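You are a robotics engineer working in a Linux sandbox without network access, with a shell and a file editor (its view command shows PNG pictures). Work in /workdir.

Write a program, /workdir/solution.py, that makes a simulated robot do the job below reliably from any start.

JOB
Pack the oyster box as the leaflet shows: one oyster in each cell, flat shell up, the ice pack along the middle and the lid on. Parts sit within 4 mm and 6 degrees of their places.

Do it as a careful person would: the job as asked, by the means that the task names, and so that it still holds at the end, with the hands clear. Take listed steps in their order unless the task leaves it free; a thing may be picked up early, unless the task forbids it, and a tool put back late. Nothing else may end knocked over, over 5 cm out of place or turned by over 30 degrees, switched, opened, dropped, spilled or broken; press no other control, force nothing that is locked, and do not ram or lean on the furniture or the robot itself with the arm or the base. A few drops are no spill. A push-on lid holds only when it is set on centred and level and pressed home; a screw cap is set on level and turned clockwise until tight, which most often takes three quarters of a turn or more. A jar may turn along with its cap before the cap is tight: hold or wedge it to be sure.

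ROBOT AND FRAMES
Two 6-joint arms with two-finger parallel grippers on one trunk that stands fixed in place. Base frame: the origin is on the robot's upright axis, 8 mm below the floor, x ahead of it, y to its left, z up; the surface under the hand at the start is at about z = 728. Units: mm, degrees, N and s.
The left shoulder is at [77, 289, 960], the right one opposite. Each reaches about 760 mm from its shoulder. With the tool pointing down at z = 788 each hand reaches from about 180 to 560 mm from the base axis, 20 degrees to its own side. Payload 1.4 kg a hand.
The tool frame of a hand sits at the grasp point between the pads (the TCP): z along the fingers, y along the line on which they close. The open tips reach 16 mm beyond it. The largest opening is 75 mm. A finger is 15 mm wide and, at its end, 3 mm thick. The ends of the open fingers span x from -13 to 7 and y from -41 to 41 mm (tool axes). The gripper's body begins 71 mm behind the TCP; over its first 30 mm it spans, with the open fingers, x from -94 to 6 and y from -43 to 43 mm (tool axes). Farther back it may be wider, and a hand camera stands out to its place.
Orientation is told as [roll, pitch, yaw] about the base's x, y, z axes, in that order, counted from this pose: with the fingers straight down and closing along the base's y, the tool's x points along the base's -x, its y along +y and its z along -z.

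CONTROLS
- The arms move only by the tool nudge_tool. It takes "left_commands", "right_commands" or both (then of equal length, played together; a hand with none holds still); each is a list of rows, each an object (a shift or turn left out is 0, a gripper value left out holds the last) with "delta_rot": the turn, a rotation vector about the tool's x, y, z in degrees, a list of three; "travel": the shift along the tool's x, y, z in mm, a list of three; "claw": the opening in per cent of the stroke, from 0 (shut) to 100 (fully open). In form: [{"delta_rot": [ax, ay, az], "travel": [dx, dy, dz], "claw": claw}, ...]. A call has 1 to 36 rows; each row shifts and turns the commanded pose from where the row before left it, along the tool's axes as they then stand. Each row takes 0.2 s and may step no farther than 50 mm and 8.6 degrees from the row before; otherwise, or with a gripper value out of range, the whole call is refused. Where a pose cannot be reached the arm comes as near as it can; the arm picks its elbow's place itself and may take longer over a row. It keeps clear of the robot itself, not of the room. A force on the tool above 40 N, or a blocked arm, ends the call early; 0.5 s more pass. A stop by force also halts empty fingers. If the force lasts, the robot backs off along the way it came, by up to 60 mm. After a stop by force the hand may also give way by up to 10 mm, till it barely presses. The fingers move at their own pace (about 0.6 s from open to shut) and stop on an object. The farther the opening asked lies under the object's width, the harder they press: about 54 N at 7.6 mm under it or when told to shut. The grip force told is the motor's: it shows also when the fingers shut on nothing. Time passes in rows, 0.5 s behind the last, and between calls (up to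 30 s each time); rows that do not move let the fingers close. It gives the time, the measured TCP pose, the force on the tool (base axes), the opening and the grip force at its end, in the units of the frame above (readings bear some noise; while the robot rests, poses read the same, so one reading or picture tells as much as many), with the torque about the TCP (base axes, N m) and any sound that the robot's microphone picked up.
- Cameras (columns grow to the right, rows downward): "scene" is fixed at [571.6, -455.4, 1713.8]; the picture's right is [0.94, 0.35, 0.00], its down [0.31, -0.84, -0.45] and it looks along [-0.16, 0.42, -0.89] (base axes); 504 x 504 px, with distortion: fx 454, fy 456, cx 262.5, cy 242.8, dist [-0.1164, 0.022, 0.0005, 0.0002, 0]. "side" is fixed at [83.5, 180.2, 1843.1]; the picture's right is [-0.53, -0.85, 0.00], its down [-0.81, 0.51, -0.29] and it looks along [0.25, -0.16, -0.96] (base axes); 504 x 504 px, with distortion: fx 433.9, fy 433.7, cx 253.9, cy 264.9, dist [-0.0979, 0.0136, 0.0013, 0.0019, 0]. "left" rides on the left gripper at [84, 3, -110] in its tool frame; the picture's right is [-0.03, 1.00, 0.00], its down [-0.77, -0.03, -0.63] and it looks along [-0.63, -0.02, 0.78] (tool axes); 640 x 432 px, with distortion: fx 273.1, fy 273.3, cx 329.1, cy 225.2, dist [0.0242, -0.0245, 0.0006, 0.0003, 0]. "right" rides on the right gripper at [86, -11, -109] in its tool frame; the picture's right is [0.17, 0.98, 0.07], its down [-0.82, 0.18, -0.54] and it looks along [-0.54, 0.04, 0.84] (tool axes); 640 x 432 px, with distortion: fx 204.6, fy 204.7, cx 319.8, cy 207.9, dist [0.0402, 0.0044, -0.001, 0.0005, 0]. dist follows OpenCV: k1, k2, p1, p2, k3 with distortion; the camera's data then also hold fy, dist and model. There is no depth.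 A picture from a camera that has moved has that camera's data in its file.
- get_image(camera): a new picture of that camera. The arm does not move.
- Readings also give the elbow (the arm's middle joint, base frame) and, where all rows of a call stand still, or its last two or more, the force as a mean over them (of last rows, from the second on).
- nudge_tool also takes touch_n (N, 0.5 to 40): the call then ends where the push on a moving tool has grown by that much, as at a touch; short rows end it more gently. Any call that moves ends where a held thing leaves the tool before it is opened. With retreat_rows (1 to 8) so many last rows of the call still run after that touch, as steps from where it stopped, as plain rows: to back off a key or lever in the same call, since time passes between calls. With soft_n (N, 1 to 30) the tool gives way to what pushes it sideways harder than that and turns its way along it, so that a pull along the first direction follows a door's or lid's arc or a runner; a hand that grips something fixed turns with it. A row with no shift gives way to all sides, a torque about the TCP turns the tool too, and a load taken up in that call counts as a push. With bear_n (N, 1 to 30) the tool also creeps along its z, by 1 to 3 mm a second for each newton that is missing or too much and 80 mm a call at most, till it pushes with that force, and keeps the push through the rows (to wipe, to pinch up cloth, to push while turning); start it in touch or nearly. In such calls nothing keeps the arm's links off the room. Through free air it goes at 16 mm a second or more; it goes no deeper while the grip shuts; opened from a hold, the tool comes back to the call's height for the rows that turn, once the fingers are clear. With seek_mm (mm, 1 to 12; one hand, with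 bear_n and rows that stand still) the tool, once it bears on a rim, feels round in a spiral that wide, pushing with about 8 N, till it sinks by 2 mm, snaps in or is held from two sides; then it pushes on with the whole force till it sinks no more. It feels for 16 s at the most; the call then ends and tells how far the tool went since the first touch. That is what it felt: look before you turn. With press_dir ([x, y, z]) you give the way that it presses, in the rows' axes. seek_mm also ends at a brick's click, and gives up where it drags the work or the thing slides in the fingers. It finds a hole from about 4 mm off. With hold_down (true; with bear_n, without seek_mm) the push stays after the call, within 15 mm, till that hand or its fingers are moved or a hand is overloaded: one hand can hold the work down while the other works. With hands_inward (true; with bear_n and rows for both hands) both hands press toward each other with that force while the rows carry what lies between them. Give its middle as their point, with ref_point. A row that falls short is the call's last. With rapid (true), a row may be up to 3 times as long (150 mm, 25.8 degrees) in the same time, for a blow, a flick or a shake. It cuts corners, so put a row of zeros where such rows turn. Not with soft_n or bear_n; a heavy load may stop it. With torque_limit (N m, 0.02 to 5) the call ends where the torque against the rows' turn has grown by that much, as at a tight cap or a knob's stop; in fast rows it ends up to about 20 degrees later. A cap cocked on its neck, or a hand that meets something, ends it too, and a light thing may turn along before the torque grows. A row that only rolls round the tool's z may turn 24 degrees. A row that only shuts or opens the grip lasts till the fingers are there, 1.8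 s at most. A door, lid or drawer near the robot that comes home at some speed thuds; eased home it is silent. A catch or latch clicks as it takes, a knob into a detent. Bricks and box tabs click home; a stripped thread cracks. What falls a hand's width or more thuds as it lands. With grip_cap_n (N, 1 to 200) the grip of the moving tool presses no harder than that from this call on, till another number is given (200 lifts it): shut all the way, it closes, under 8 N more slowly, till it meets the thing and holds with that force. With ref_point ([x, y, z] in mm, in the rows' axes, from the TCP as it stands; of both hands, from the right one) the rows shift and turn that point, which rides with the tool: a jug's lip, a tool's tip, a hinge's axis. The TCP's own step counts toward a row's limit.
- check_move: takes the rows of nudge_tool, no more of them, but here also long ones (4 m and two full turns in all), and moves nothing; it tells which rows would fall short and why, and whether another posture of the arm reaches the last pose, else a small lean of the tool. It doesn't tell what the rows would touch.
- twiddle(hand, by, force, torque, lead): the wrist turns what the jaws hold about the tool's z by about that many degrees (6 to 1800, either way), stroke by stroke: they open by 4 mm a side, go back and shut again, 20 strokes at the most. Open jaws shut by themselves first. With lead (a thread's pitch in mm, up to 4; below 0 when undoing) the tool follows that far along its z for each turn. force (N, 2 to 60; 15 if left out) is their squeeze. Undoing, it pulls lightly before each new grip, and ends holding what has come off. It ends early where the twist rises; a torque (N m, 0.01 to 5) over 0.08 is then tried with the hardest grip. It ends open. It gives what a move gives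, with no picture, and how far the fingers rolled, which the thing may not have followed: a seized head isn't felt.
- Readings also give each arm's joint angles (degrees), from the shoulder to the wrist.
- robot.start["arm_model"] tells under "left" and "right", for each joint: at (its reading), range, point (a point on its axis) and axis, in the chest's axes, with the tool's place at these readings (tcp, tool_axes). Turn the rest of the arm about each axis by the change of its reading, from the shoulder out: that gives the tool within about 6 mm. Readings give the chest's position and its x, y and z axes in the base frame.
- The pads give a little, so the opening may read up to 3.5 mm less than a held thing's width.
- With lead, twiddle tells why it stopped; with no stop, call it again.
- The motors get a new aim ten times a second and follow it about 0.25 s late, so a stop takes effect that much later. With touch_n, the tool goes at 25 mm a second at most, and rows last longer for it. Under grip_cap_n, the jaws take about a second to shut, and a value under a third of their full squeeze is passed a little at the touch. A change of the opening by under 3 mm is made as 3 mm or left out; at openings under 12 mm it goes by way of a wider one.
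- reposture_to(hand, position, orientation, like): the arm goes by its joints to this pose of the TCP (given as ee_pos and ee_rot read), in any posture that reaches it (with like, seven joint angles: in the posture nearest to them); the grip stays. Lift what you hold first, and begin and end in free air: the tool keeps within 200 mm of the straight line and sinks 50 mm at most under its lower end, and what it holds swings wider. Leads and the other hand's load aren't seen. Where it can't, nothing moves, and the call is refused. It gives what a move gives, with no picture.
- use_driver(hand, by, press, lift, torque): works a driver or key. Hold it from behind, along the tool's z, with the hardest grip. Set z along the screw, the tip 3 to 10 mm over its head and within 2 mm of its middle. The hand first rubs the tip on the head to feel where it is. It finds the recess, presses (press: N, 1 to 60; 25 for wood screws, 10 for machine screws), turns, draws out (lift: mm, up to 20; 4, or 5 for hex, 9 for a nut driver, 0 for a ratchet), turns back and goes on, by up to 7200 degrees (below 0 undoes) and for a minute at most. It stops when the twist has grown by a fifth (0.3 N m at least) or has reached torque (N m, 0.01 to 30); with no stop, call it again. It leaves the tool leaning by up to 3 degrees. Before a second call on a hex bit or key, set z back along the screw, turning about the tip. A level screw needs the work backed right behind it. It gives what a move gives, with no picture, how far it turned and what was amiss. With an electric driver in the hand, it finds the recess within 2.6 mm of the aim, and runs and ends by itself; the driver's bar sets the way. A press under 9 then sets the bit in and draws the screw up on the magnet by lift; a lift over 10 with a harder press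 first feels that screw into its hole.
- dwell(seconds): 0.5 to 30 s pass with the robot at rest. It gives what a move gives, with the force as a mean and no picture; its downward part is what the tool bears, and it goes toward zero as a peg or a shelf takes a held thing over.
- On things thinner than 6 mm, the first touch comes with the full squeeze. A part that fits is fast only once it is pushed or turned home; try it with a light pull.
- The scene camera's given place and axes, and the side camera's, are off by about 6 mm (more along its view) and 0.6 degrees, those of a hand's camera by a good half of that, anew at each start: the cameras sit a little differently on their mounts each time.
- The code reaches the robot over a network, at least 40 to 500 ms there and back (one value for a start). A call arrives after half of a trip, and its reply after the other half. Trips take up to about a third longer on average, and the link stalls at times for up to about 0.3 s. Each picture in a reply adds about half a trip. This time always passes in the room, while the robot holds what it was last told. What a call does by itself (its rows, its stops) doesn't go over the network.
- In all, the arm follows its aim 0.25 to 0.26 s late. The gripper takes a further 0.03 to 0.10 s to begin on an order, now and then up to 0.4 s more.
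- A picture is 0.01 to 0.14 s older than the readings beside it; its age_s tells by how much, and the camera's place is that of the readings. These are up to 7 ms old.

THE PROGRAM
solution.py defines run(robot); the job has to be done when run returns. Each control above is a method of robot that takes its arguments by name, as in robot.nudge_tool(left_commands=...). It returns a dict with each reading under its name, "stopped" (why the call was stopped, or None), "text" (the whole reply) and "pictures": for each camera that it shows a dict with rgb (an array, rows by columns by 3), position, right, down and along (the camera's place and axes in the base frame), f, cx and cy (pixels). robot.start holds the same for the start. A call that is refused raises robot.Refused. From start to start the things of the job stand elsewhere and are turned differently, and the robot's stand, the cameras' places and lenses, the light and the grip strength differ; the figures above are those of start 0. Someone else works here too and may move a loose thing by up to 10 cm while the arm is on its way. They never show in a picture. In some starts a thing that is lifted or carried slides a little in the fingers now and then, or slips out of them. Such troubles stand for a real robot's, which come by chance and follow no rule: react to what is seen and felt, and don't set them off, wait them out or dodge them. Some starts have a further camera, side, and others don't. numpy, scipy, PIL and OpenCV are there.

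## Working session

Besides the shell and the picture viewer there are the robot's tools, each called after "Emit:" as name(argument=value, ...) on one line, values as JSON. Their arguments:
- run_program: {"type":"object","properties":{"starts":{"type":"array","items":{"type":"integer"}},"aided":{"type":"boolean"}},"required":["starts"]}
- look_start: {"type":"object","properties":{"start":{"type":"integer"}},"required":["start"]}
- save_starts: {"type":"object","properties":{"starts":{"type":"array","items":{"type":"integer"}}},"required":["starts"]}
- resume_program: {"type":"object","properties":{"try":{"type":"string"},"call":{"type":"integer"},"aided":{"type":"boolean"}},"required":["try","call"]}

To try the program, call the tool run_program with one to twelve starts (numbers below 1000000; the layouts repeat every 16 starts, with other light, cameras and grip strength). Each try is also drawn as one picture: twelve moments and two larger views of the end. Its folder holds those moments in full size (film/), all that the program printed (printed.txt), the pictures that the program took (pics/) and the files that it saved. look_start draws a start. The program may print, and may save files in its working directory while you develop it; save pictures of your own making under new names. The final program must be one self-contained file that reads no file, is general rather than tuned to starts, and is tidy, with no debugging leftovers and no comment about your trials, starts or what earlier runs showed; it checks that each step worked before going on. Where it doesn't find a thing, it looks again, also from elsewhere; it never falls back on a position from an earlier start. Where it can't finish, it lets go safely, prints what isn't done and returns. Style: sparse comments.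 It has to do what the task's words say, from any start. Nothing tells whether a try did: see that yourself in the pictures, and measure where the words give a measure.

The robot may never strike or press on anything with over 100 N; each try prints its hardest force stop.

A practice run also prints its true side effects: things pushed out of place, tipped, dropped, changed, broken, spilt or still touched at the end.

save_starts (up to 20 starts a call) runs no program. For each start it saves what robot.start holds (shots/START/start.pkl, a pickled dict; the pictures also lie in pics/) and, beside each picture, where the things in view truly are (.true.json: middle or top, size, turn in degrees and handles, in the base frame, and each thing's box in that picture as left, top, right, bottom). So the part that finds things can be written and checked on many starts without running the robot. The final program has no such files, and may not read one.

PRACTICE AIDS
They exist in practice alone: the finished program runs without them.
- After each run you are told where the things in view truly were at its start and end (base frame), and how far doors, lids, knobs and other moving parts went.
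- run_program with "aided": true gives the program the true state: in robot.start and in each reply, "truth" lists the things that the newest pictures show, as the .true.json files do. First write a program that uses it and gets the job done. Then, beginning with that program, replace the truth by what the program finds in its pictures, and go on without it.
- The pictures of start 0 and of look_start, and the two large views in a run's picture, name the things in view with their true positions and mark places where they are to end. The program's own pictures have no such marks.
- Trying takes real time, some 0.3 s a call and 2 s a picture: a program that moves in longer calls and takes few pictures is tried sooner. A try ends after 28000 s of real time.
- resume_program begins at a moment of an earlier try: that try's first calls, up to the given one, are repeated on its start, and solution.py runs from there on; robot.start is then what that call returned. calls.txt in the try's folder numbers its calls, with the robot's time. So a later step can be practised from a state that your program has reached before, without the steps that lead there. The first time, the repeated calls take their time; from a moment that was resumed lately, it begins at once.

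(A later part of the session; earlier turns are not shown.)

```bash
cd /workdir; cat src/01_base.py src/02_models.py src/03_view.py
```

```text
"""Packs the oyster box: long divider, short dividers, six oysters, ice pack, lid.

Poses are 4 x 4 matrices in the base frame; lengths are in mm and angles in degrees.
"""
import itertools
from collections import namedtuple
from contextlib import suppress
from copy import copy
from functools import lru_cache

import cv2
import numpy as np
from scipy.linalg import block_diag
from scipy.ndimage import gaussian_filter, gaussian_filter1d
from scipy.optimize import linear_sum_assignment
from scipy.sparse import csr_matrix
from scipy.spatial import ConvexHull
from scipy.spatial.transform import Rotation

DEG = np.pi / 180
UP = np.array([0.0, 0.0, 1.0])


class Trouble(Exception):
    """A step did not work out; the things have to be looked at afresh."""


# ---------------------------------------------------------------- geometry

def shift(x=0.0, y=0.0, z=0.0):
    pose = np.eye(4)
    pose[:3, 3] = x, y, z
    return pose


def turn_x(angle):
    c, s = np.cos(angle * DEG), np.sin(angle * DEG)
    return np.array([[1, 0, 0, 0], [0, c, -s, 0], [0, s, c, 0], [0, 0, 0, 1]])


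def turn_y(angle):
    c, s = np.cos(angle * DEG), np.sin(angle * DEG)
    return np.array([[c, 0, s, 0], [0, 1, 0, 0], [-s, 0, c, 0], [0, 0, 0, 1]])


def turn_z(angle):
    c, s = np.cos(angle * DEG), np.sin(angle * DEG)
    return np.array([[c, -s, 0, 0], [s, c, 0, 0], [0, 0, 1, 0], [0, 0, 0, 1]])


def raised(pose, height):
    return shift(z=height) @ pose


def inverse(pose):
    out = np.eye(4)
    out[:3, :3] = pose[:3, :3].T
    out[:3, 3] = -pose[:3, 3] @ pose[:3, :3]
    return out


def apply(pose, points):
    return np.asarray(points, float) @ pose[:3, :3].T + pose[:3, 3]


def from_twist(twist):
    pose = shift(*twist[:3])
    pose[:3, :3] = cv2.Rodrigues(np.asarray(twist[3:], float) * DEG)[0]
    return pose


def to_twist(pose):
    return np.r_[pose[:3, 3], Rotation.from_matrix(pose[:3, :3]).as_rotvec() / DEG]


def difference(a, b):
    """Distance and angle between two poses."""
    cosine = (np.sum(a[:3, :3] * b[:3, :3]) - 1) / 2
    return np.linalg.norm(a[:3, 3] - b[:3, 3]), np.arccos(min(1, max(-1, cosine))) / DEG


def between(a, b, length, angle):
    """Poses on the straight way from a (left out) to b, in steps of at most this size."""
    twist = to_twist(inverse(a) @ b)
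    count = int(max(np.linalg.norm(twist[:3]) / length, np.linalg.norm(twist[3:]) / angle)) + 1
    return [a @ from_twist(twist * (k + 1) / count) for k in range(count)]


def yaw_of(pose):
    return np.arctan2(pose[1, 0], pose[0, 0]) / DEG


def levelled(pose, height):
    return shift(*pose[:2, 3], height) @ turn_z(yaw_of(pose))


def unit(vectors):
    return vectors / np.maximum(np.linalg.norm(vectors, axis=-1, keepdims=True), 1e-9)


def cuboid(x, y, z):
    """Corners of a box; each side is given as a span or as a half length."""
    return np.array(list(itertools.product(*[(-s, s) if np.isscalar(s) else s for s in (x, y, z)])), float)


def prism(outline, half_thickness):
    return np.array([(x, y, z) for x, z in outline for y in (-half_thickness, half_thickness)], float)


class Shape:
    """A solid made of convex pieces, with sample points along its edges."""

    def __init__(self, pieces, spacing=4.0):
        self.planes, self.starts, corners, samples = [], [], [], []
        for piece in pieces:
            hull = ConvexHull(piece)
            corners.append(hull.points[hull.vertices])
            self.starts.append(len(self.planes))
            self.planes.extend(np.unique(hull.equations.round(5), axis=0))
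            for face, (simplex, neighbours) in enumerate(zip(hull.simplices, hull.neighbors)):
                for k, other in enumerate(neighbours):
                    n1, n2 = hull.equations[face, :3], hull.equations[other, :3]
                    if other < face or n1 @ n2 > 0.99999:
                        continue
                    a, b = hull.points[np.delete(simplex, k)]
                    count = max(1, round(np.linalg.norm(b - a) / spacing))
                    samples += [(a + (b - a) * (i + 0.5) / count, unit(b - a), n1, n2) for i in range(count)]
        self.planes, self.pieces, self.corners = np.array(self.planes), corners, np.vstack(corners)
        points, tangents, n1, n2 = np.array(samples).transpose(1, 0, 2)
        cosine = np.sum(n1 * n2, 1)[:, None]
        real = np.ones(len(points), bool)
        if len(pieces) > 1:
            for a, b in ((n1, n2), (n2, n1)):
                real &= self.distance(points + 0.5 * unit(b - cosine * a) - 0.001 * a) > 0
        self.points, self.tangents, self.faces = points[real], tangents[real], (n1[real], n2[real])
        self.sharp = cosine[real, 0] < 0.6
        self.surface = np.vstack([self.corners, self.points])
        self.low, self.high = self.corners.min(0), self.corners.max(0)
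        self.middle = (self.low + self.high) / 2
        self.radius = np.linalg.norm(self.corners - self.middle, axis=1).max()

    def distance(self, points):
        """Lower bound of the distance to the solid; negative inside."""
        height = points @ self.planes[:, :3].T + self.planes[:, 3]
        return np.maximum.reduceat(height, self.starts, axis=1).min(1)

    def hides(self, eye, points):
        rays = points - eye
        hidden = np.zeros(len(points), bool)
        near = np.linalg.norm(np.cross(unit(rays), self.middle - eye), axis=1) < self.radius
        if near.any():
            rate = rays[near] @ self.planes[:, :3].T + 1e-9
            when = -(self.planes[:, :3] @ eye + self.planes[:, 3] + 0.05) / rate
            enter = np.maximum.reduceat(np.where(rate < 0, when, 0), self.starts, axis=1)
            leave = np.minimum.reduceat(np.where(rate > 0, when, 1), self.starts, axis=1)
            hidden[near] = (np.maximum(enter, 0) < np.minimum(leave, 1)).any(1)
        return hidden


# ---------------------------------------------------------------- arm kinematics

DOWN = np.diag([-1.0, 1.0, -1.0, 1.0])
SHOULDER = {"left": shift(60, 300, 960), "right": shift(60, -300, 960)}
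UPPER_ARM, FOREARM, WRIST_DROP = 264.0, (245.0, 60.0), 74.0
FLANGE_TO_TOOL = shift(-44, 0, -166.3) @ DOWN
JOINT_LOW = np.array([-135, -75, 28, -85, -84, -114.0])
JOINT_HIGH = np.array([135, 112, 165, 85, 84, 114.0])
MOTOR_GAIN = np.array([80, 80, 80, 10, 10, 10]) * DEG
STROKE = 75.0


def link_poses(side, q):
    """Frames of the upper arm, forearm, wrist and tool."""
    upper = SHOULDER[side] @ turn_z(q[0]) @ shift(20) @ turn_y(q[1])
    fore = upper @ shift(z=UPPER_ARM) @ turn_y(q[2] - 90)
    wrist = fore @ shift(FOREARM[0], 0, FOREARM[1]) @ turn_y(q[3] - 90)
    return np.array([upper, fore, wrist, wrist @ shift(z=-WRIST_DROP) @ turn_x(q[4]) @ turn_z(q[5]) @ FLANGE_TO_TOOL])


def forward(side, q):
    return link_poses(side, q)[-1]


def backward(side, poses):
    """Joint angles for one tool pose or an array of them; NaN where it is too far away."""
    flange = inverse(SHOULDER[side]) @ poses @ inverse(FLANGE_TO_TOOL)
    x, y, z = np.moveaxis(flange[..., :3, :], (-2, -1), (0, 1))
    heading = np.arctan2(y[3], x[3])
    x, y = np.cos(heading) * x + np.sin(heading) * y, np.cos(heading) * y - np.sin(heading) * x
    pitch = np.arctan2(x[2], z[2])
    out, up = x[3] + WRIST_DROP * np.sin(pitch) - 20, z[3] + WRIST_DROP * np.cos(pitch)
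    fore = np.hypot(*FOREARM)
    cosine = (out ** 2 + up ** 2 - UPPER_ARM ** 2 - fore ** 2) / (2 * UPPER_ARM * fore)
    bend = np.arccos(np.where(np.abs(cosine) <= 1, cosine, np.nan))
    shoulder = np.arctan2(out, up) - np.arctan2(fore * np.sin(bend), UPPER_ARM + fore * cosine)
    elbow = bend + np.arctan2(FOREARM[1], FOREARM[0])
    return np.stack([heading, shoulder, elbow, pitch + np.pi - shoulder - elbow,
                     -np.arcsin(np.clip(y[2], -1, 1)), np.arctan2(y[0], y[1])], -1) / DEG


def joint_room(q):
    """Degrees to the nearest joint limit; negative where the arm cannot go."""
    return np.nan_to_num(np.minimum(q - JOINT_LOW, JOINT_HIGH - q).min(-1), nan=-99)


def gravity_torque(q):
    shoulder, fore, pitch = np.moveaxis(np.cumsum(q[..., 1:4], -1) - (0, 14, 180), -1, 0) * DEG
    roll = q[..., 4] * DEG
    wrist = (0.9 + 0.6 * np.cos(roll)) * np.sin(pitch) - 0.1 * np.cos(pitch)
    elbow = wrist - 4.9 * np.sin(fore)
    none = np.zeros_like(roll)
    return np.stack([none, elbow - 8.4 * np.sin(shoulder), elbow, wrist, 0.6 * np.sin(roll) * np.cos(pitch), none], -1)


# Rows: joint zero errors, give per N m, error at the shoulder, error at the tool.
ERROR_MEAN = np.array([[0] * 6, [0.31, 0.04, 0.04, 0.58, 0.65, 0.55], [0, 0, 0, 0, -0.8, 0], [0] * 6])
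ERROR_SPREAD = np.array([[2.2, 0.7, 0.7, 3, 1.5, 3], [0.08, 0.03, 0.04, 0.15, 0.2, 0.15],
                         [15, 8, 8, 0.5, 0.6, 3], [4, 3, 4, 0.4, 0.4, 0.4]])
MID_POSTURE = backward("left", shift(400, 300, 800) @ DOWN)
ELBOW_PLAY = 0.15


def faded(side, error, q):
    """The error at the shoulder, in the base frame. Only part of it shows where the elbow is nearly straight."""
    heading, shoulder, bend = np.moveaxis(q[..., :3] - (0, 0, 14), -1, 0) * DEG
    x, y, z = error[:3, 3] @ error[:3, :3]
    outward = np.sin(shoulder + bend / 2) * (x * np.cos(heading) + y * np.sin(heading)) + np.cos(shoulder + bend / 2) * z
    limit = 2 * UPPER_ARM * (np.cos((bend - np.copysign(ELBOW_PLAY, outward)) / 2) - np.cos(bend / 2))
    share = (np.abs(limit) / np.maximum(np.abs(limit), np.abs(outward)))[..., None, None]
    change = SHOULDER[side] @ error @ inverse(SHOULDER[side]) - np.eye(4)
    return np.eye(4) + share * change + share * (share - 1) / 2 * (change @ change)


def true_links(side, errors, q, lag=0.0):
    """Where the links really are when the motors read q and trail their aim by lag."""
    q = q + errors[0] - errors[1] * (gravity_torque(q) + MOTOR_GAIN * lag)
    *links, tool = faded(side, from_twist(errors[2]), q) @ link_poses(side, q)
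    return links + [tool @ from_twist(errors[3])]


# ---------------------------------------------------------------- shapes of the robot and of the things

def mirrored(pieces, *axes):
    for axis in axes:
        pieces = pieces + [piece * np.where(np.arange(3) == axis, -1, 1) for piece in pieces]
    return pieces


def rod(a, b, radius):
    along = unit(np.subtract(b, a))
    first = unit(np.cross(along, np.eye(3)[np.abs(along).argmin()]))
    angles = (np.arange(8)[:, None] + 0.5) * np.pi / 4
    ring = 1.05 * radius * (np.cos(angles) * first + np.sin(angles) * np.cross(along, first))
    return np.vstack([ring + a, ring + b])


def finger_pieces(gap, spare=0.0):
    sections = [[(5, 0, 14.8), (5, 2.8, 14.8), (-6.7, 0, 13.4), (-6.7, 2.8, 13.4)]]
    for z, back, inner, outer in ((-11, -24.6, 0, 6.7), (-47, -57.3, 2.2, 21.7), (-61, -67.3, 2.2, 25.8)):
        sections.append([(x, y, z) for x in (5.5, back - spare) for y in (inner, outer)])
    return mirrored([np.array(a + b) + (0, gap / 2, 0) for a, b in zip(sections, sections[1:])], 1)


@lru_cache(None)
def hand_shape(gap):
    return Shape(finger_pieces(gap, 6) + [
        prism([(6, -61), (6, -74), (-95, -74), (-95, -57), (-60, -46)], max(43, gap / 2 + 26)),
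        cuboid((-94, 6), 43, (-101, -74)), rod((-44, 0, -101), (-44, 0, -195), 31)], 6)


def camera_shape(lens):
    return Shape([rod((-44, 0, -122), lens + (10, 0, -12), 9), cuboid(17, 16, 17) + lens + (8, 0, -11)], 8)


UPPER_ARM_SHAPE = Shape([rod((0, 0, 0), (0, 0, 264), 34), rod((0, -45, 264), (0, 45, 264), 36)], 12)
FOREARM_SHAPE = Shape([rod((0, 0, 0), (70, 0, 60), 38), rod((50, 0, 60), (275, 0, 60), 34)], 12)
WRIST_SHAPE = Shape([rod((0, -36, 0), (0, 36, 0), 31), rod((0, 0, 0), (65, 0, -50), 30),
                     rod((30, 0, -74), (92, 0, -74), 31)], 12)
TOP_SHAPE = Shape([cuboid((0, 1400), 1200, (-100, 0))], 2000)

FLOOR, RIM, DIVIDER_TOP, LID_PLUG, LID_TOP = 6.0, 69.0, 46.0, 8.3, 11.8
BLOCK_PLATE, BLOCK_TOP, BLOCK_PITCH, ICE_LEVEL, PAN_RIM = 8.0, 20.3, 35.6, 10.3, 19.0
OYSTER_RIM, OYSTER_TOP = 19.7, 25.6
CELLS = [(x, y) for x in (-83, 0, 83) for y in (-52, 52)]


def box_pieces():
    wall = [(0, 0), (0, RIM), (-3.5, RIM), (-6, RIM - 2.5), (-6, 0)]
    rib = [(2.5, FLOOR), (8.5, FLOOR), (8.5, 41), (5.2, 41), (2.5, 37)]
    return ([cuboid(129, 108, (0, FLOOR))]
            + mirrored([prism(wall, 108) + (129, 0, 0)], 0)
            + mirrored([prism(wall, 129)[:, [1, 0, 2]] + (0, 108, 0)], 1)
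            + mirrored([prism(rib, 3.5)[:, [1, 0, 2]] + (119.5, 0, 0)], 0, 1)
            + mirrored([piece + (41, 98.5, 0) for piece in mirrored([prism(rib, 3.5)], 0)], 0, 1))


def overturned(pose):
    return pose[..., 2, 2] < 0


def on_flat_shell(scale):
    """The pose of an overturned oyster in the frame of one that lies properly."""
    return shift(z=OYSTER_TOP * scale) @ turn_x(180)


def oyster_pieces():
    angles = np.arange(16) * np.pi / 8
    x, y = 41.3 * np.cos(angles), 24.8 * np.sin(angles) * (1 - 0.3 * np.cos(angles))
    rings = (0, 0.4), (8, 0.8), (OYSTER_RIM, 1), (OYSTER_TOP + 0.025 * x, 0.7)
    return [np.vstack([np.c_[x * size + 0.7, y * size - 0.1, z + 0 * x] for z, size in rings])]


PIECES = {
    "fingers": finger_pieces(STROKE),
    "box": box_pieces(),
    "long divider": [cuboid(122, 2, (0, 20)), cuboid(38.5, 2, (0, 40))] + mirrored([cuboid((43.5, 122), 2, (0, 40))], 0),
    "short divider": [cuboid(101, 2, (20, 40))] + mirrored([cuboid((2.5, 101), 2, (0, 40))], 0),
    "block": [cuboid(99.6, 46.8, (0, BLOCK_PLATE))]
             + mirrored([cuboid((67, 83), y, (BLOCK_PLATE, BLOCK_TOP)) for y in ((3, 32.6), (38.6, 46.8))], 0, 1),
    "dividers": [cuboid(105, 42, (0, 36))],
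    "oyster": oyster_pieces(),
    "ice pack": [np.vstack([cuboid(82.5, 24.5, (2.5, 15.5)), cuboid(80, 27, (2.5, 15.5)), cuboid(80, 24.5, (0, 18))])],
    "lid": [cuboid(122, 101, (0, LID_PLUG)), cuboid(129, 108, (LID_PLUG, LID_TOP)), cuboid(59.5, 7.7, (LID_TOP, 28.7))],
    "leaflet": [prism([(-110, 0), (110, 0), (68, 248)], 210)[:, [1, 0, 2]]],
}


def pan_pieces(x, y):
    return mirrored([cuboid((x - 8, x), y, (0, PAN_RIM))], 0) + mirrored([cuboid(x, (y - 8, y), (0, PAN_RIM))], 1)


@lru_cache(None)
def thing_shape(kind, scale):
    return Shape([piece * scale for piece in PIECES[kind]], {"leaflet": 10, "fingers": 2}.get(kind, 4))


class Solid:
    def __init__(self, shape, pose, berth=0.0):
        self.shape, self.pose, self.berth = shape, pose, berth

    @property
    def middle(self):
        return apply(self.pose, self.shape.middle)

    @property
    def corners(self):
        return apply(self.pose, self.shape.corners)

    def clearance(self, other, enough=30.0):
        """Roughly the distance between two solids; negative where they overlap."""
        least = enough
        if np.linalg.norm(self.middle - other.middle) < self.shape.radius + other.shape.radius + enough:
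            for a, b in ((self, other), (other, self)):
                points = apply(inverse(b.pose) @ a.pose, a.shape.surface)
                points = points[np.all((points > b.shape.low - enough) & (points < b.shape.high + enough), 1)]
                if len(points):
                    least = min(least, b.shape.distance(points).min())
        return least

    def overlaps(self, other):
        return self.clearance(other) < -4 or self.shape is other.shape and np.linalg.norm(self.middle - other.middle) < 15


class Part(Solid):
    """A thing on the table. Its origin is the middle of its underside, and x runs along its length."""

    def __init__(self, kind, scale, pose=None):
        super().__init__(None, pose)
        self.kind, self.pattern, self.shadow_top, self.failed_grasps = kind, None, -np.inf, ()
        self.resize(scale)

    def resize(self, scale):
        self.scale = scale
        if self.kind in PIECES:
            self.shape = thing_shape(self.kind, 1.0 if self.kind == "leaflet" else round(scale, 3))

    def move(self, pose, riders=()):
        change = pose @ inverse(self.pose)
        for each in (self, *riders):
            each.pose = from_twist(to_twist(change @ each.pose))

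    def at(self, pose):
        twin = copy(self)
        twin.pose = pose
        return twin


TRUNK = Solid(Shape([cuboid((-130, 160), 440, (790, 868)), rod((-50, 0, 868), (-50, 0, 1800), 40)]
                    + mirrored([rod((60, 300, 868), (60, 300, 990), 50)], 1), 25), np.eye(4))


# ---------------------------------------------------------------- pictures

PIXEL = 1 / 230
TABLE_GREEN = 95


def camera_pose(picture):
    pose = shift(*picture["position"])
    pose[:3, :3] = Rotation.from_matrix(np.c_[picture["right"], picture["down"], picture["along"]]).as_matrix()
    return pose


def sample(image, pixels):
    """Bilinear values of an image at (column, row) positions of any shape."""
    flat = pixels.reshape(-1, 2).astype(np.float32)
    padded = np.zeros((len(flat) // 1024 + 1, 1024, 2), np.float32)
    padded.reshape(-1, 2)[:len(flat)] = flat
    values = cv2.remap(image, padded, None, cv2.INTER_LINEAR, borderMode=cv2.BORDER_REPLICATE)
    return values.reshape((-1,) + image.shape[2:])[:len(flat)].reshape(pixels.shape[:-1] + image.shape[2:])


def hidden(eye, points, solids):
    result = np.zeros(len(points), bool)
    for solid in solids:
        back = inverse(solid.pose)
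        result[~result] = solid.shape.hides(apply(back, eye), apply(back, points[~result]))
    return result


class View:
    """A picture with its camera."""

    def __init__(self, picture):
        self.rgb, self.pose = np.ascontiguousarray(picture["rgb"]), camera_pose(picture)
        self.focal = np.array([picture["f"], picture.get("fy", picture["f"])])
        self.centre = np.array([picture["cx"], picture["cy"]])
        self.distortion = np.array(picture.get("dist", [0.0] * 5), float)
        self.size = np.array(self.rgb.shape[1::-1])
        self.free = np.ones(self.size[::-1] // 4 + 1, bool)
        self.arm = self.q = self.lag = None

    @property
    def eye(self):
        return self.pose[:3, 3]

    def project(self, points):
        local = (points - self.eye) @ self.pose[:3, :3]
        depth = np.maximum(local[..., 2], 1e-3)
        x, y = np.clip(local[..., 0] / depth, -9, 9), np.clip(local[..., 1] / depth, -9, 9)
        k1, k2, p1, p2, k3 = self.distortion
        r2 = np.minimum(x * x + y * y, 3.0)
        gain = 1 + r2 * (k1 + r2 * (k2 + r2 * k3))
        return np.stack([x * gain + 2 * p1 * x * y + p2 * (r2 + 2 * x * x),
                         y * gain + 2 * p2 * x * y + p1 * (r2 + 2 * y * y)], -1) * self.focal + self.centre

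    def rays(self, pixels):
        """Unit directions in the camera's own axes."""
        matrix = np.array([[self.focal[0], 0, self.centre[0]], [0, self.focal[1], self.centre[1]], [0, 0, 1]])
        flat = cv2.undistortPointsIter(np.array(pixels, float).reshape(-1, 1, 2), matrix, self.distortion,
                                       None, None, (3, 30, 1e-6)).reshape(-1, 2)
        return unit(np.c_[flat, np.ones(len(flat))])

    def mask(self, solids, margin=1):
        """Leaves out the pixels that these solids cover."""
        grid = np.indices(self.free.shape).reshape(2, -1).T[:, ::-1] * 4 + 1.5
        far = apply(self.pose, 3000 * self.rays(grid))
        covered = hidden(self.eye, far, solids).reshape(self.free.shape).astype(np.uint8)
        self.free = cv2.dilate(covered, np.ones((2 * margin + 1,) * 2)) == 0

    def contains(self, pixels):
        inside = np.all((pixels > 3) & (pixels < self.size - 4), axis=-1)
        inside &= np.sum(((pixels - self.centre) / self.focal) ** 2, -1) < 2.25
        cells = (pixels * inside[..., None] // 4).astype(int)
        return inside & self.free[cells[..., 1], cells[..., 0]]

    def sees(self, points, solids):
        seen = self.contains(self.project(points))
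        seen[seen] = ~hidden(self.eye, points[seen], solids)
        return seen

    def grain(self, point):
        """How many mm of a level surface one pixel spans there."""
        ray = self.eye - point
        return ray @ ray / (abs(ray[2]) * self.focal[0]) if self.contains(self.project(point[None]))[0] else np.inf

    def slopes(self, points, normals):
        """How far each point's picture moves along its normal per mm of the point."""
        here = self.project(points)
        return np.stack([np.sum((self.project(points + 0.1 * e) - here) * normals, 1) * 10 for e in np.eye(3)], 1)
```

```bash
cd /workdir; cat src/04_fit.py src/05_calibrate.py
```

```text
# ---------------------------------------------------------------- fitting shapes to edges

def ramp(value, zero, one):
    return np.clip((value - zero) / (one - zero), 0, 1)


def likeness(kind, colour):
    """How well colours suit a kind of thing, from 0 to 1."""
    red, green, blue = np.moveaxis(colour.astype(np.float32) + 8, -1, 0)
    warmth = np.log(red / blue)
    if kind == "fingers":
        return 0.6 + 0.4 * ramp(np.maximum(red, blue), 130, 80)
    if kind == "ice pack":
        return ramp(warmth, 0.08, -0.2) * (0.25 + 0.75 * ramp(green, 0.9 * TABLE_GREEN, 1.45 * TABLE_GREEN))
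    if kind == "ice":
        return ramp(np.abs(warmth - 0.03), 0.4, 0.25) * ramp(blue, 85, 115)
    if kind == "oyster":
        return ramp(warmth, -0.1, 0.15) * ramp(np.log(red / green), 0.32, 0.2) * ramp(blue, 165, 110)
    if kind in ("block", "leaflet"):
        return ramp(warmth, -0.4, -0.1)
    return ramp(warmth, -0.1, 0.4)


class Edges:
    """The edge points of a part that a view can see."""

    def __init__(self, view, part, scene):
        shape = part.shape
        toward = unit(apply(inverse(part.pose), view.eye) - shape.points)
        first, second = (np.sum(toward * normal, 1) for normal in shape.faces)
        outline = first * second < 0
        lit = apply(part.pose, shape.points)[:, 2] > part.shadow_top
        chosen = np.flatnonzero((outline | (shape.sharp & (first > 0.05) & (second > 0.05))) & lit)
        lifted = apply(part.pose, shape.points[chosen] + 0.6 * toward[chosen])
        chosen = chosen[view.sees(lifted, [part] + [other for other in scene if other is not part])]
        self.view, self.part, self.local, self.outline = view, part, shape.points[chosen], outline[chosen]
        self.points = apply(part.pose, self.local)
        self.pixels = view.project(self.points)
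        along = view.project(apply(part.pose, self.local + shape.tangents[chosen])) - self.pixels
        self.length = np.clip(np.linalg.norm(along, axis=1), 0, 1.5)
        self.along = unit(along)
        outward = view.project(apply(part.pose, self.local + sum(n[chosen] for n in shape.faces))) - self.pixels
        normals = self.along[:, ::-1] * [1, -1]
        self.normals = normals * np.where(np.sum(normals * outward, 1) < 0, -1, 1)[:, None]
        self.slopes = view.slopes(self.points, self.normals)
        self.offsets = self.weights = np.zeros((0, 5))

    def search(self, reach):
        """Finds the strongest colour steps across each edge point, up to this many mm away."""
        if not len(self.points):
            return self
        half = int(np.clip(reach * np.linalg.norm(self.slopes, axis=1).max(), 2, 40)) + 3
        steps = np.arange(-half, half + 0.1, 0.5)
        grid = self.pixels[:, None] + steps[:, None] * self.normals[:, None]
        image = self.view.rgb.astype(np.float32)
        colour = sum(sample(image, grid + k * self.along[:, None]) for k in (-1.5, -0.5, 0.5, 1.5)) / 4
        change = np.linalg.norm(gaussian_filter1d(colour, 1.2, axis=1, order=1), axis=2)
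        change *= 200 / (colour.max(2) + 60)
        before, after = np.roll(change, 1, 1), np.roll(change, -1, 1)
        peak = (change > before) & (change >= after) & self.view.contains(grid) & (np.abs(steps) <= half - 2)
        suits = likeness(self.part.kind, colour)
        inner, outer = np.roll(suits, 3, 1), np.roll(suits, -3, 1)
        fitting = np.where(self.outline[:, None], inner * np.clip(0.5 + inner - outer, 0, 1), 0.5 * inner * outer)
        strength = peak * fitting * change ** 2 / (change ** 2 + 16)
        best = np.argsort(-strength, 1)[:, :5]
        refined = steps + 0.25 * (after - before) / np.maximum(2 * change - before - after, 1e-6) * peak
        self.offsets, self.weights = np.take_along_axis(refined, best, 1), np.take_along_axis(strength, best, 1)
        return self

    def jacobian(self, frame):
        """Pixels along the normals per unit of a twist in this frame."""
        slopes = self.slopes @ frame[:3, :3]
        return np.c_[slopes, np.cross(apply(inverse(frame), self.points), slopes) * DEG]

    def leeway(self):
        """By how many pixels the true outline may miss that of the shape."""
        millimetre = np.linalg.norm(self.slopes, axis=1, keepdims=True)
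        pixels, millimetres = {"oyster": (2.2, 1.3), "ice pack": (1.3, 0.9)}.get(self.part.kind, (1.3, 0))
        return np.maximum(pixels, millimetres * millimetre)

    def nearest(self, width):
        return nearest_steps(self.offsets, self.weights, np.zeros(len(self.offsets)), width)


def nearest_steps(offsets, weights, moved, width):
    votes = weights * np.exp(-0.5 * np.minimum(((offsets - moved[..., None]) / width) ** 2, 60))
    return offsets[np.arange(len(offsets)), votes.argmax(-1)], votes.max(-1)


def best_twist(edges, frame, spread, guess, tries):
    """The twist in a frame that puts the most edge points on colour steps, given a prior around guess."""
    jacobian = np.vstack([e.jacobian(frame) for e in edges]) * spread
    offsets, weights = np.vstack([e.offsets for e in edges]), np.vstack([e.weights * e.length[:, None] for e in edges])
    stride = len(offsets) * tries // 24000 + 1
    jacobian, offsets, weights = jacobian[::stride], offsets[::stride], weights[::stride] * stride
    centre = guess / spread
    x = np.zeros((tries, 6))
    x[1:] = centre + np.random.default_rng(0).normal(size=(tries - 1, 6))
    widest = max(1.5, 0.4 * np.sqrt(np.mean(np.sum(jacobian ** 2, 1)))) if tries > 1 else 1.2
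    for width in np.geomspace(widest, 0.7, 8):
        target, votes = nearest_steps(offsets, weights, x @ jacobian.T, width)
        weighted = jacobian.T * (votes / width ** 2)[:, None]
        x = np.linalg.solve(weighted @ jacobian + np.eye(6), weighted @ target[..., None] + centre[:, None])[..., 0]
    votes = nearest_steps(offsets, weights, x @ jacobian.T, 0.9)[1]
    return x[np.argmax(votes.sum(1) - 0.7 * np.sum((x - centre) ** 2, 1))] * spread


Fit = namedtuple("Fit", "share length")


def support(parts, views, scene):
    """The share of the parts' visible outline that lies on colour steps, and that outline's length in points."""
    edges = [Edges(view, part, scene).search(3) for view in views for part in parts]
    votes = np.concatenate([e.nearest(e.leeway())[1][e.outline] for e in edges])
    length = np.concatenate([e.length[e.outline] for e in edges])
    return Fit(float(np.minimum(4 * votes, 1) @ length / (length.sum() + 2)), float(length.sum()))


def align(part, views, scene, spread, tries=40, riders=()):
    """Moves the part and its riders onto their edges; spread is the doubt about its pose, in its own axes."""
    spread, prior = np.array(spread, float), part.pose
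    reach = 2.5 * (spread[:3].max() + spread[3:].max() * DEG * part.shape.radius * 0.7)
    scene = [other for other in scene if other is not part] + [part, *riders]
    for count, distance in ((tries, reach), (1, 3)):
        edges = [Edges(view, each, scene).search(distance) for view in views for each in (part, *riders)]
        if sum(len(e.points) for e in edges) < 8:
            return Fit(0.0, 0.0)
        twist = best_twist(edges, part.pose, spread, to_twist(inverse(part.pose) @ prior), count)
        part.move(part.pose @ from_twist(twist), riders)
    return support([part, *riders], views, scene)


def register(view, parts, scene, spread, tries=30):
    """Corrects the view's camera pose so that parts of known pose lie on their edges."""
    spread, prior = np.array(spread, float), view.pose
    reach = 2.5 * (spread[2] + spread[3] * DEG * np.linalg.norm(parts[0].middle - view.eye))
    for count, distance in ((tries, reach), (1, 3)):
        edges = [Edges(view, part, scene).search(distance) for part in parts]
        if sum(len(e.points) for e in edges) >= 20:
            twist = best_twist(edges, view.pose, spread, to_twist(inverse(prior) @ view.pose), count)
            view.pose = view.pose @ inverse(from_twist(twist))


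class Pattern:
    """The growth rings on the oysters' flat shells. They tell a pose even where the outline is too dark to see."""

    def __init__(self, oysters, views, scene):
        shape = oysters[0].shape
        grid = np.dstack(np.meshgrid(*[np.arange(a, b, 1.2) for a, b in zip(shape.low[:2], shape.high)], indexing="ij"))
        roof = shape.planes[shape.planes[:, 2] > 0.1]
        self.points = np.dstack([grid, np.min(-(grid @ roof[:, :2].T + roof[:, 3]) / roof[:, 2], -1)])
        self.top = covers(shape.corners, grid, 2.5)
        sights = [(part.pose, view, [other for other in scene if other is not part])
                  for part in oysters for view in sorted(views, key=lambda view: view.grain(part.middle))[:4]]
        self.learn(sights)
        self.learn([(self.match(pose, view, rest, level(1.5, 1, 1.5))[0], view, rest) for pose, view, rest in sights])

    def learn(self, sights):
        self.marks = sum(self.relief(view, pose[None], self.seen(view, pose, rest))[0] for pose, view, rest in sights)

    def seen(self, view, pose, scene):
        seen = view.sees(apply(pose, self.points.reshape(-1, 3)), scene).reshape(self.top.shape)
        return self.top & (cv2.erode(seen.astype(np.uint8), np.ones((3, 3))) > 0)

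    def relief(self, view, poses, mask):
        """The fine changes of brightness over the top, for each of these poses."""
        def blurred(values, width):
            return gaussian_filter(values * mask, (0, width, width)) / (gaussian_filter(1.0 * mask, width) + 1e-6)

        points = self.points @ poses[:, None, :3, :3].swapaxes(2, 3) + poses[:, None, None, :3, 3]
        brightness = np.log(sample(view.rgb.mean(2).astype(np.float32), view.project(points)) + 10)
        fine = blurred(brightness, 0.7) - blurred(brightness, 2.5)
        return mask * fine / np.sqrt(blurred(fine ** 2, 4) + 1e-4)

    def match(self, pose, view, scene, spread):
        """The pose nearby at which the rings agree best with the view, and how well, up to 1."""
        random = np.random.default_rng(0)
        centre, scatter, best = np.zeros(6), np.eye(6), 0.0
        for count in (500, 200, 100, 100, 100, 100, 100):
            mask = self.seen(view, pose @ from_twist(centre * spread), scene)
            if mask.sum() < 300:
                return pose, 0.0
            tries = random.multivariate_normal(centre, scatter, count)
            marks = self.relief(view, pose @ [from_twist(twist) for twist in tries * spread], mask)[:, mask]
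            agreement = unit(marks) @ unit(self.marks[mask])
            elite = np.argsort(0.004 * np.sum(tries ** 2, 1) - agreement)[:12]
            centre, best = tries[elite].mean(0), agreement[elite[0]]
            scatter = np.cov(tries[elite].T) + 0.08 * scatter
        return pose @ from_twist(centre * spread), best


def recognise(part, views, scene, spread, tries=40, riders=()):
    """Like align, but by the part's pattern if that is known and shows; such a fit counts for more."""
    if part.pattern and not overturned(part.pose):
        view = min(views, key=lambda view: view.grain(part.middle))
        pose, agreement = part.pattern.match(part.pose, view, scene, spread)
        if agreement > 0.45:
            part.pose = pose
            return Fit(1 + agreement, 100.0)
    return align(part, views, scene, spread, tries, riders)


def edge_equations(views, parts, scene, width):
    """Normal equations for a twist of each view and for a twist and a growth in per cent of each part."""
    size = 6 * len(views) + 7 * len(parts)
    matrix, vector = np.zeros((size, size)), np.zeros(size)
    for (i, view), (j, part) in itertools.product(enumerate(views), enumerate(parts)):
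        edges = Edges(view, part, scene).search(3 * width)
        offsets, votes = edges.nearest(width)
        growth = np.sum(edges.slopes * (edges.points - part.pose[:3, 3]), 1) / 100
        jacobian = np.c_[-edges.jacobian(view.pose), edges.jacobian(part.pose), growth]
        weighted = jacobian.T * votes * edges.length / width ** 2
        index = np.r_[6 * i + np.arange(6), 6 * len(views) + 7 * j + np.arange(7)]
        matrix[np.ix_(index, index)] += weighted @ jacobian
        vector[index] += weighted @ offsets
    return matrix, vector


# ---------------------------------------------------------------- calibrating the arms from their own pictures

def trim_camera(arm, views):
    """Finds where the camera really sits, from the outline of the open fingers, and evens out its colours."""
    lens = arm.lens
    lens.rgb, lens.pose = np.median([view.rgb for view in views], 0), arm.stated_mount
    register(lens, [Part("fingers", 1.0, np.eye(4))], [], (2.3, 2.3, 4.4, 0.15, 0.15, 0.2), 80)
    pixels = np.vstack([view.rgb[:200:4, ::4].reshape(-1, 3) for view in views]) + 1.0
    white = np.median(pixels[(pixels.min(1) > 0.75 * pixels.max(1)) & (pixels[:, 1] > 100)], 0)
    blue = np.median(pixels[pixels[:, 2] > 1.45 * pixels[:, 0]], 0)
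    arm.mount, arm.gains = lens.pose, np.diag(white[1] / white * (TABLE_GREEN - 8) / blue[1])
    lens.mask([Solid(hand_shape(STROKE), np.eye(4))], 3)
    for view in views:
        view.rgb, view.free = cv2.transform(view.rgb, arm.gains), lens.free


def matched_rays(views):
    """For each feature found in two views: their numbers and the ray to it in each."""
    sift = cv2.SIFT_create(contrastThreshold=0.02, enable_precise_upscale=True)
    features, matches = [], []
    for view in views:
        points, descriptors = sift.detectAndCompute(cv2.cvtColor(view.rgb, cv2.COLOR_RGB2GRAY), None)
        pixels = np.array([point.pt for point in points])
        usable = view.contains(pixels)
        descriptors = np.sqrt(descriptors / (descriptors.sum(1, keepdims=True) + 1e-6))
        features.append((view.rays(pixels)[usable], descriptors[usable]))
    for i, j in itertools.combinations(range(len(views)), 2):
        similarity = features[i][1] @ features[j][1].T
        if min(similarity.shape) < 12 or np.linalg.norm(views[i].eye - views[j].eye) < 20:
            continue
        partner = similarity.argmax(1)
        second, first = np.sort(np.partition(similarity, -2)[:, -2:]).T
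        good = (1 - first < 0.64 * (1 - second)) & (similarity.argmax(0)[partner] == np.arange(len(partner)))
        if good.sum() < 12:
            continue
        a, b = features[i][0][good], features[j][0][partner[good]]
        agree = cv2.findEssentialMat(a[:, :2] / a[:, 2:], b[:, :2] / b[:, 2:], np.eye(3), cv2.USAC_FAST, 0.99,
                                     PIXEL, 300)[1]
        if agree is not None and agree.sum() >= 12:
            agree = agree[:, 0] > 0
            matches.append((np.full(agree.sum(), i), np.full(agree.sum(), j), a[agree], b[agree]))
    return [np.concatenate(column) for column in zip(*matches)]


def feature_equations(views, matches, width):
    """Normal equations for the twists of the views that make matched rays meet."""
    i, j, a, b = matches
    poses = np.array([view.pose for view in views])
    axes, baseline = poses[:, :3, :3], poses[j, :3, 3] - poses[i, :3, 3]
    a, b = np.einsum("nij,nj->ni", axes[i], a), np.einsum("nij,nj->ni", axes[j], b)
    size = PIXEL * np.sqrt(np.sum(np.cross(baseline, a) ** 2 + np.cross(baseline, b) ** 2, 1, keepdims=True))
    miss = np.sum(baseline * np.cross(a, b), 1, keepdims=True) / size
    by_place = np.cross(a, b) / size - miss * baseline / np.sum(baseline ** 2, 1, keepdims=True)
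    blocks = ((i, -by_place), (i, np.cross(a, np.cross(b, baseline)) * DEG / size),
              (j, by_place), (j, np.cross(b, np.cross(baseline, a)) * DEG / size))
    weight = 0.5 / width / (1 + (miss / width) ** 2)
    values = weight * np.hstack([np.einsum("ni,nij->nj", block, axes[k]) for k, block in blocks])
    columns = np.c_[6 * i[:, None] + np.arange(6), 6 * j[:, None] + np.arange(6)]
    jacobian = csr_matrix((values.ravel(), columns.ravel(), 12 * np.arange(len(i) + 1)), (len(i), 6 * len(views)))
    return (jacobian.T @ jacobian).toarray(), -jacobian.T @ (weight * miss)[:, 0]


def balance_matrix():
    """Weighs errors by how far they move the hand in the middle of its reach, where the readings are nearly right."""
    misses = [true_links("left", nudge, MID_POSTURE)[-1] - forward("left", MID_POSTURE)
              for nudge in 0.01 * np.eye(24).reshape(24, 4, 6)]
    rows = np.vstack([np.array(misses)[:, :3, 3].T * 100 / 1.2, (np.eye(24)[0] + np.eye(24)[17]) / 0.4])
    return rows.T @ rows


class Calibration:
    """Adjusts the arms' errors until their pictures agree with each other and with the things' shapes."""

    def __init__(self, arms, views):
        self.arms, self.views, self.matches = arms, views, matched_rays(views)
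        self.wobble, self.balance = np.zeros((len(views), 6)), block_diag(*[balance_matrix()] * 2)
        self.place_views()

    def camera(self, k, errors):
        view = self.views[k]
        return true_links(view.arm.side, errors, view.q, view.lag)[-1] @ view.arm.mount @ from_twist(self.wobble[k])

    def place_views(self):
        for k, view in enumerate(self.views):
            view.pose = self.camera(k, view.arm.errors)

    def influence(self):
        """Twists of the views per unit of each arm's errors and of each view's own wobble."""
        by_errors = np.zeros((len(self.views), 6, 2, 24))
        for k, view in enumerate(self.views):
            for n, nudge in enumerate(0.01 * np.eye(24).reshape(24, 4, 6)):
                m = inverse(view.pose) @ self.camera(k, view.arm.errors + nudge)
                by_errors[k, :, self.arms.index(view.arm), n] = 100 * np.r_[m[:3, 3], m[[2, 0, 1], [1, 2, 0]] / DEG]
        return np.c_[by_errors.reshape(-1, 48), np.eye(self.wobble.size)]

    def step(self, width, table=None, parts=()):
        """One round; the parts stand level on the table, whose height and scale are adjusted too."""
        count = self.wobble.size
        matrix, vector = edge_equations(self.views, parts, table.parts if parts else [], 1.5 * width)
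        feature_matrix, feature_vector = feature_equations(self.views, self.matches, width)
        matrix[:count, :count] += feature_matrix
        vector[:count] += feature_vector
        shared = np.vstack([np.zeros((count, 2))] + [np.eye(7)[:, [2, 6]]] * len(parts))
        influence = np.c_[block_diag(self.influence(), *[np.eye(7)[:, [0, 1, 5]]] * len(parts)), shared]
        loose = np.zeros(3 * len(parts) + 2)
        now = np.r_[np.ravel([arm.errors - ERROR_MEAN for arm in self.arms]), self.wobble.ravel(), loose]
        spread = np.r_[np.ravel([ERROR_SPREAD] * 2), np.tile(np.repeat([0.3, 0.06], 3), len(self.views)), loose + 20]
        matrix, vector = influence.T @ matrix @ influence + np.diag(spread ** -2), influence.T @ vector - now / spread ** 2
        matrix[:48, :48] += self.balance
        vector[:48] -= self.balance @ np.ravel([arm.errors for arm in self.arms])
        change = np.linalg.solve(matrix, vector)
        for arm, errors in zip(self.arms, change[:48].reshape(2, 4, 6)):
            arm.errors = arm.errors + errors
        self.wobble += change[48:48 + count].reshape(-1, 6)
        self.place_views()
        for part, (x, y, yaw) in zip(parts, change[48 + count:-2].reshape(-1, 3)):
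            part.pose = part.pose @ shift(x, y) @ turn_z(yaw)
        if parts:
            table.resize(table.height + change[-2], table.scale * (1 + change[-1] / 100))
```

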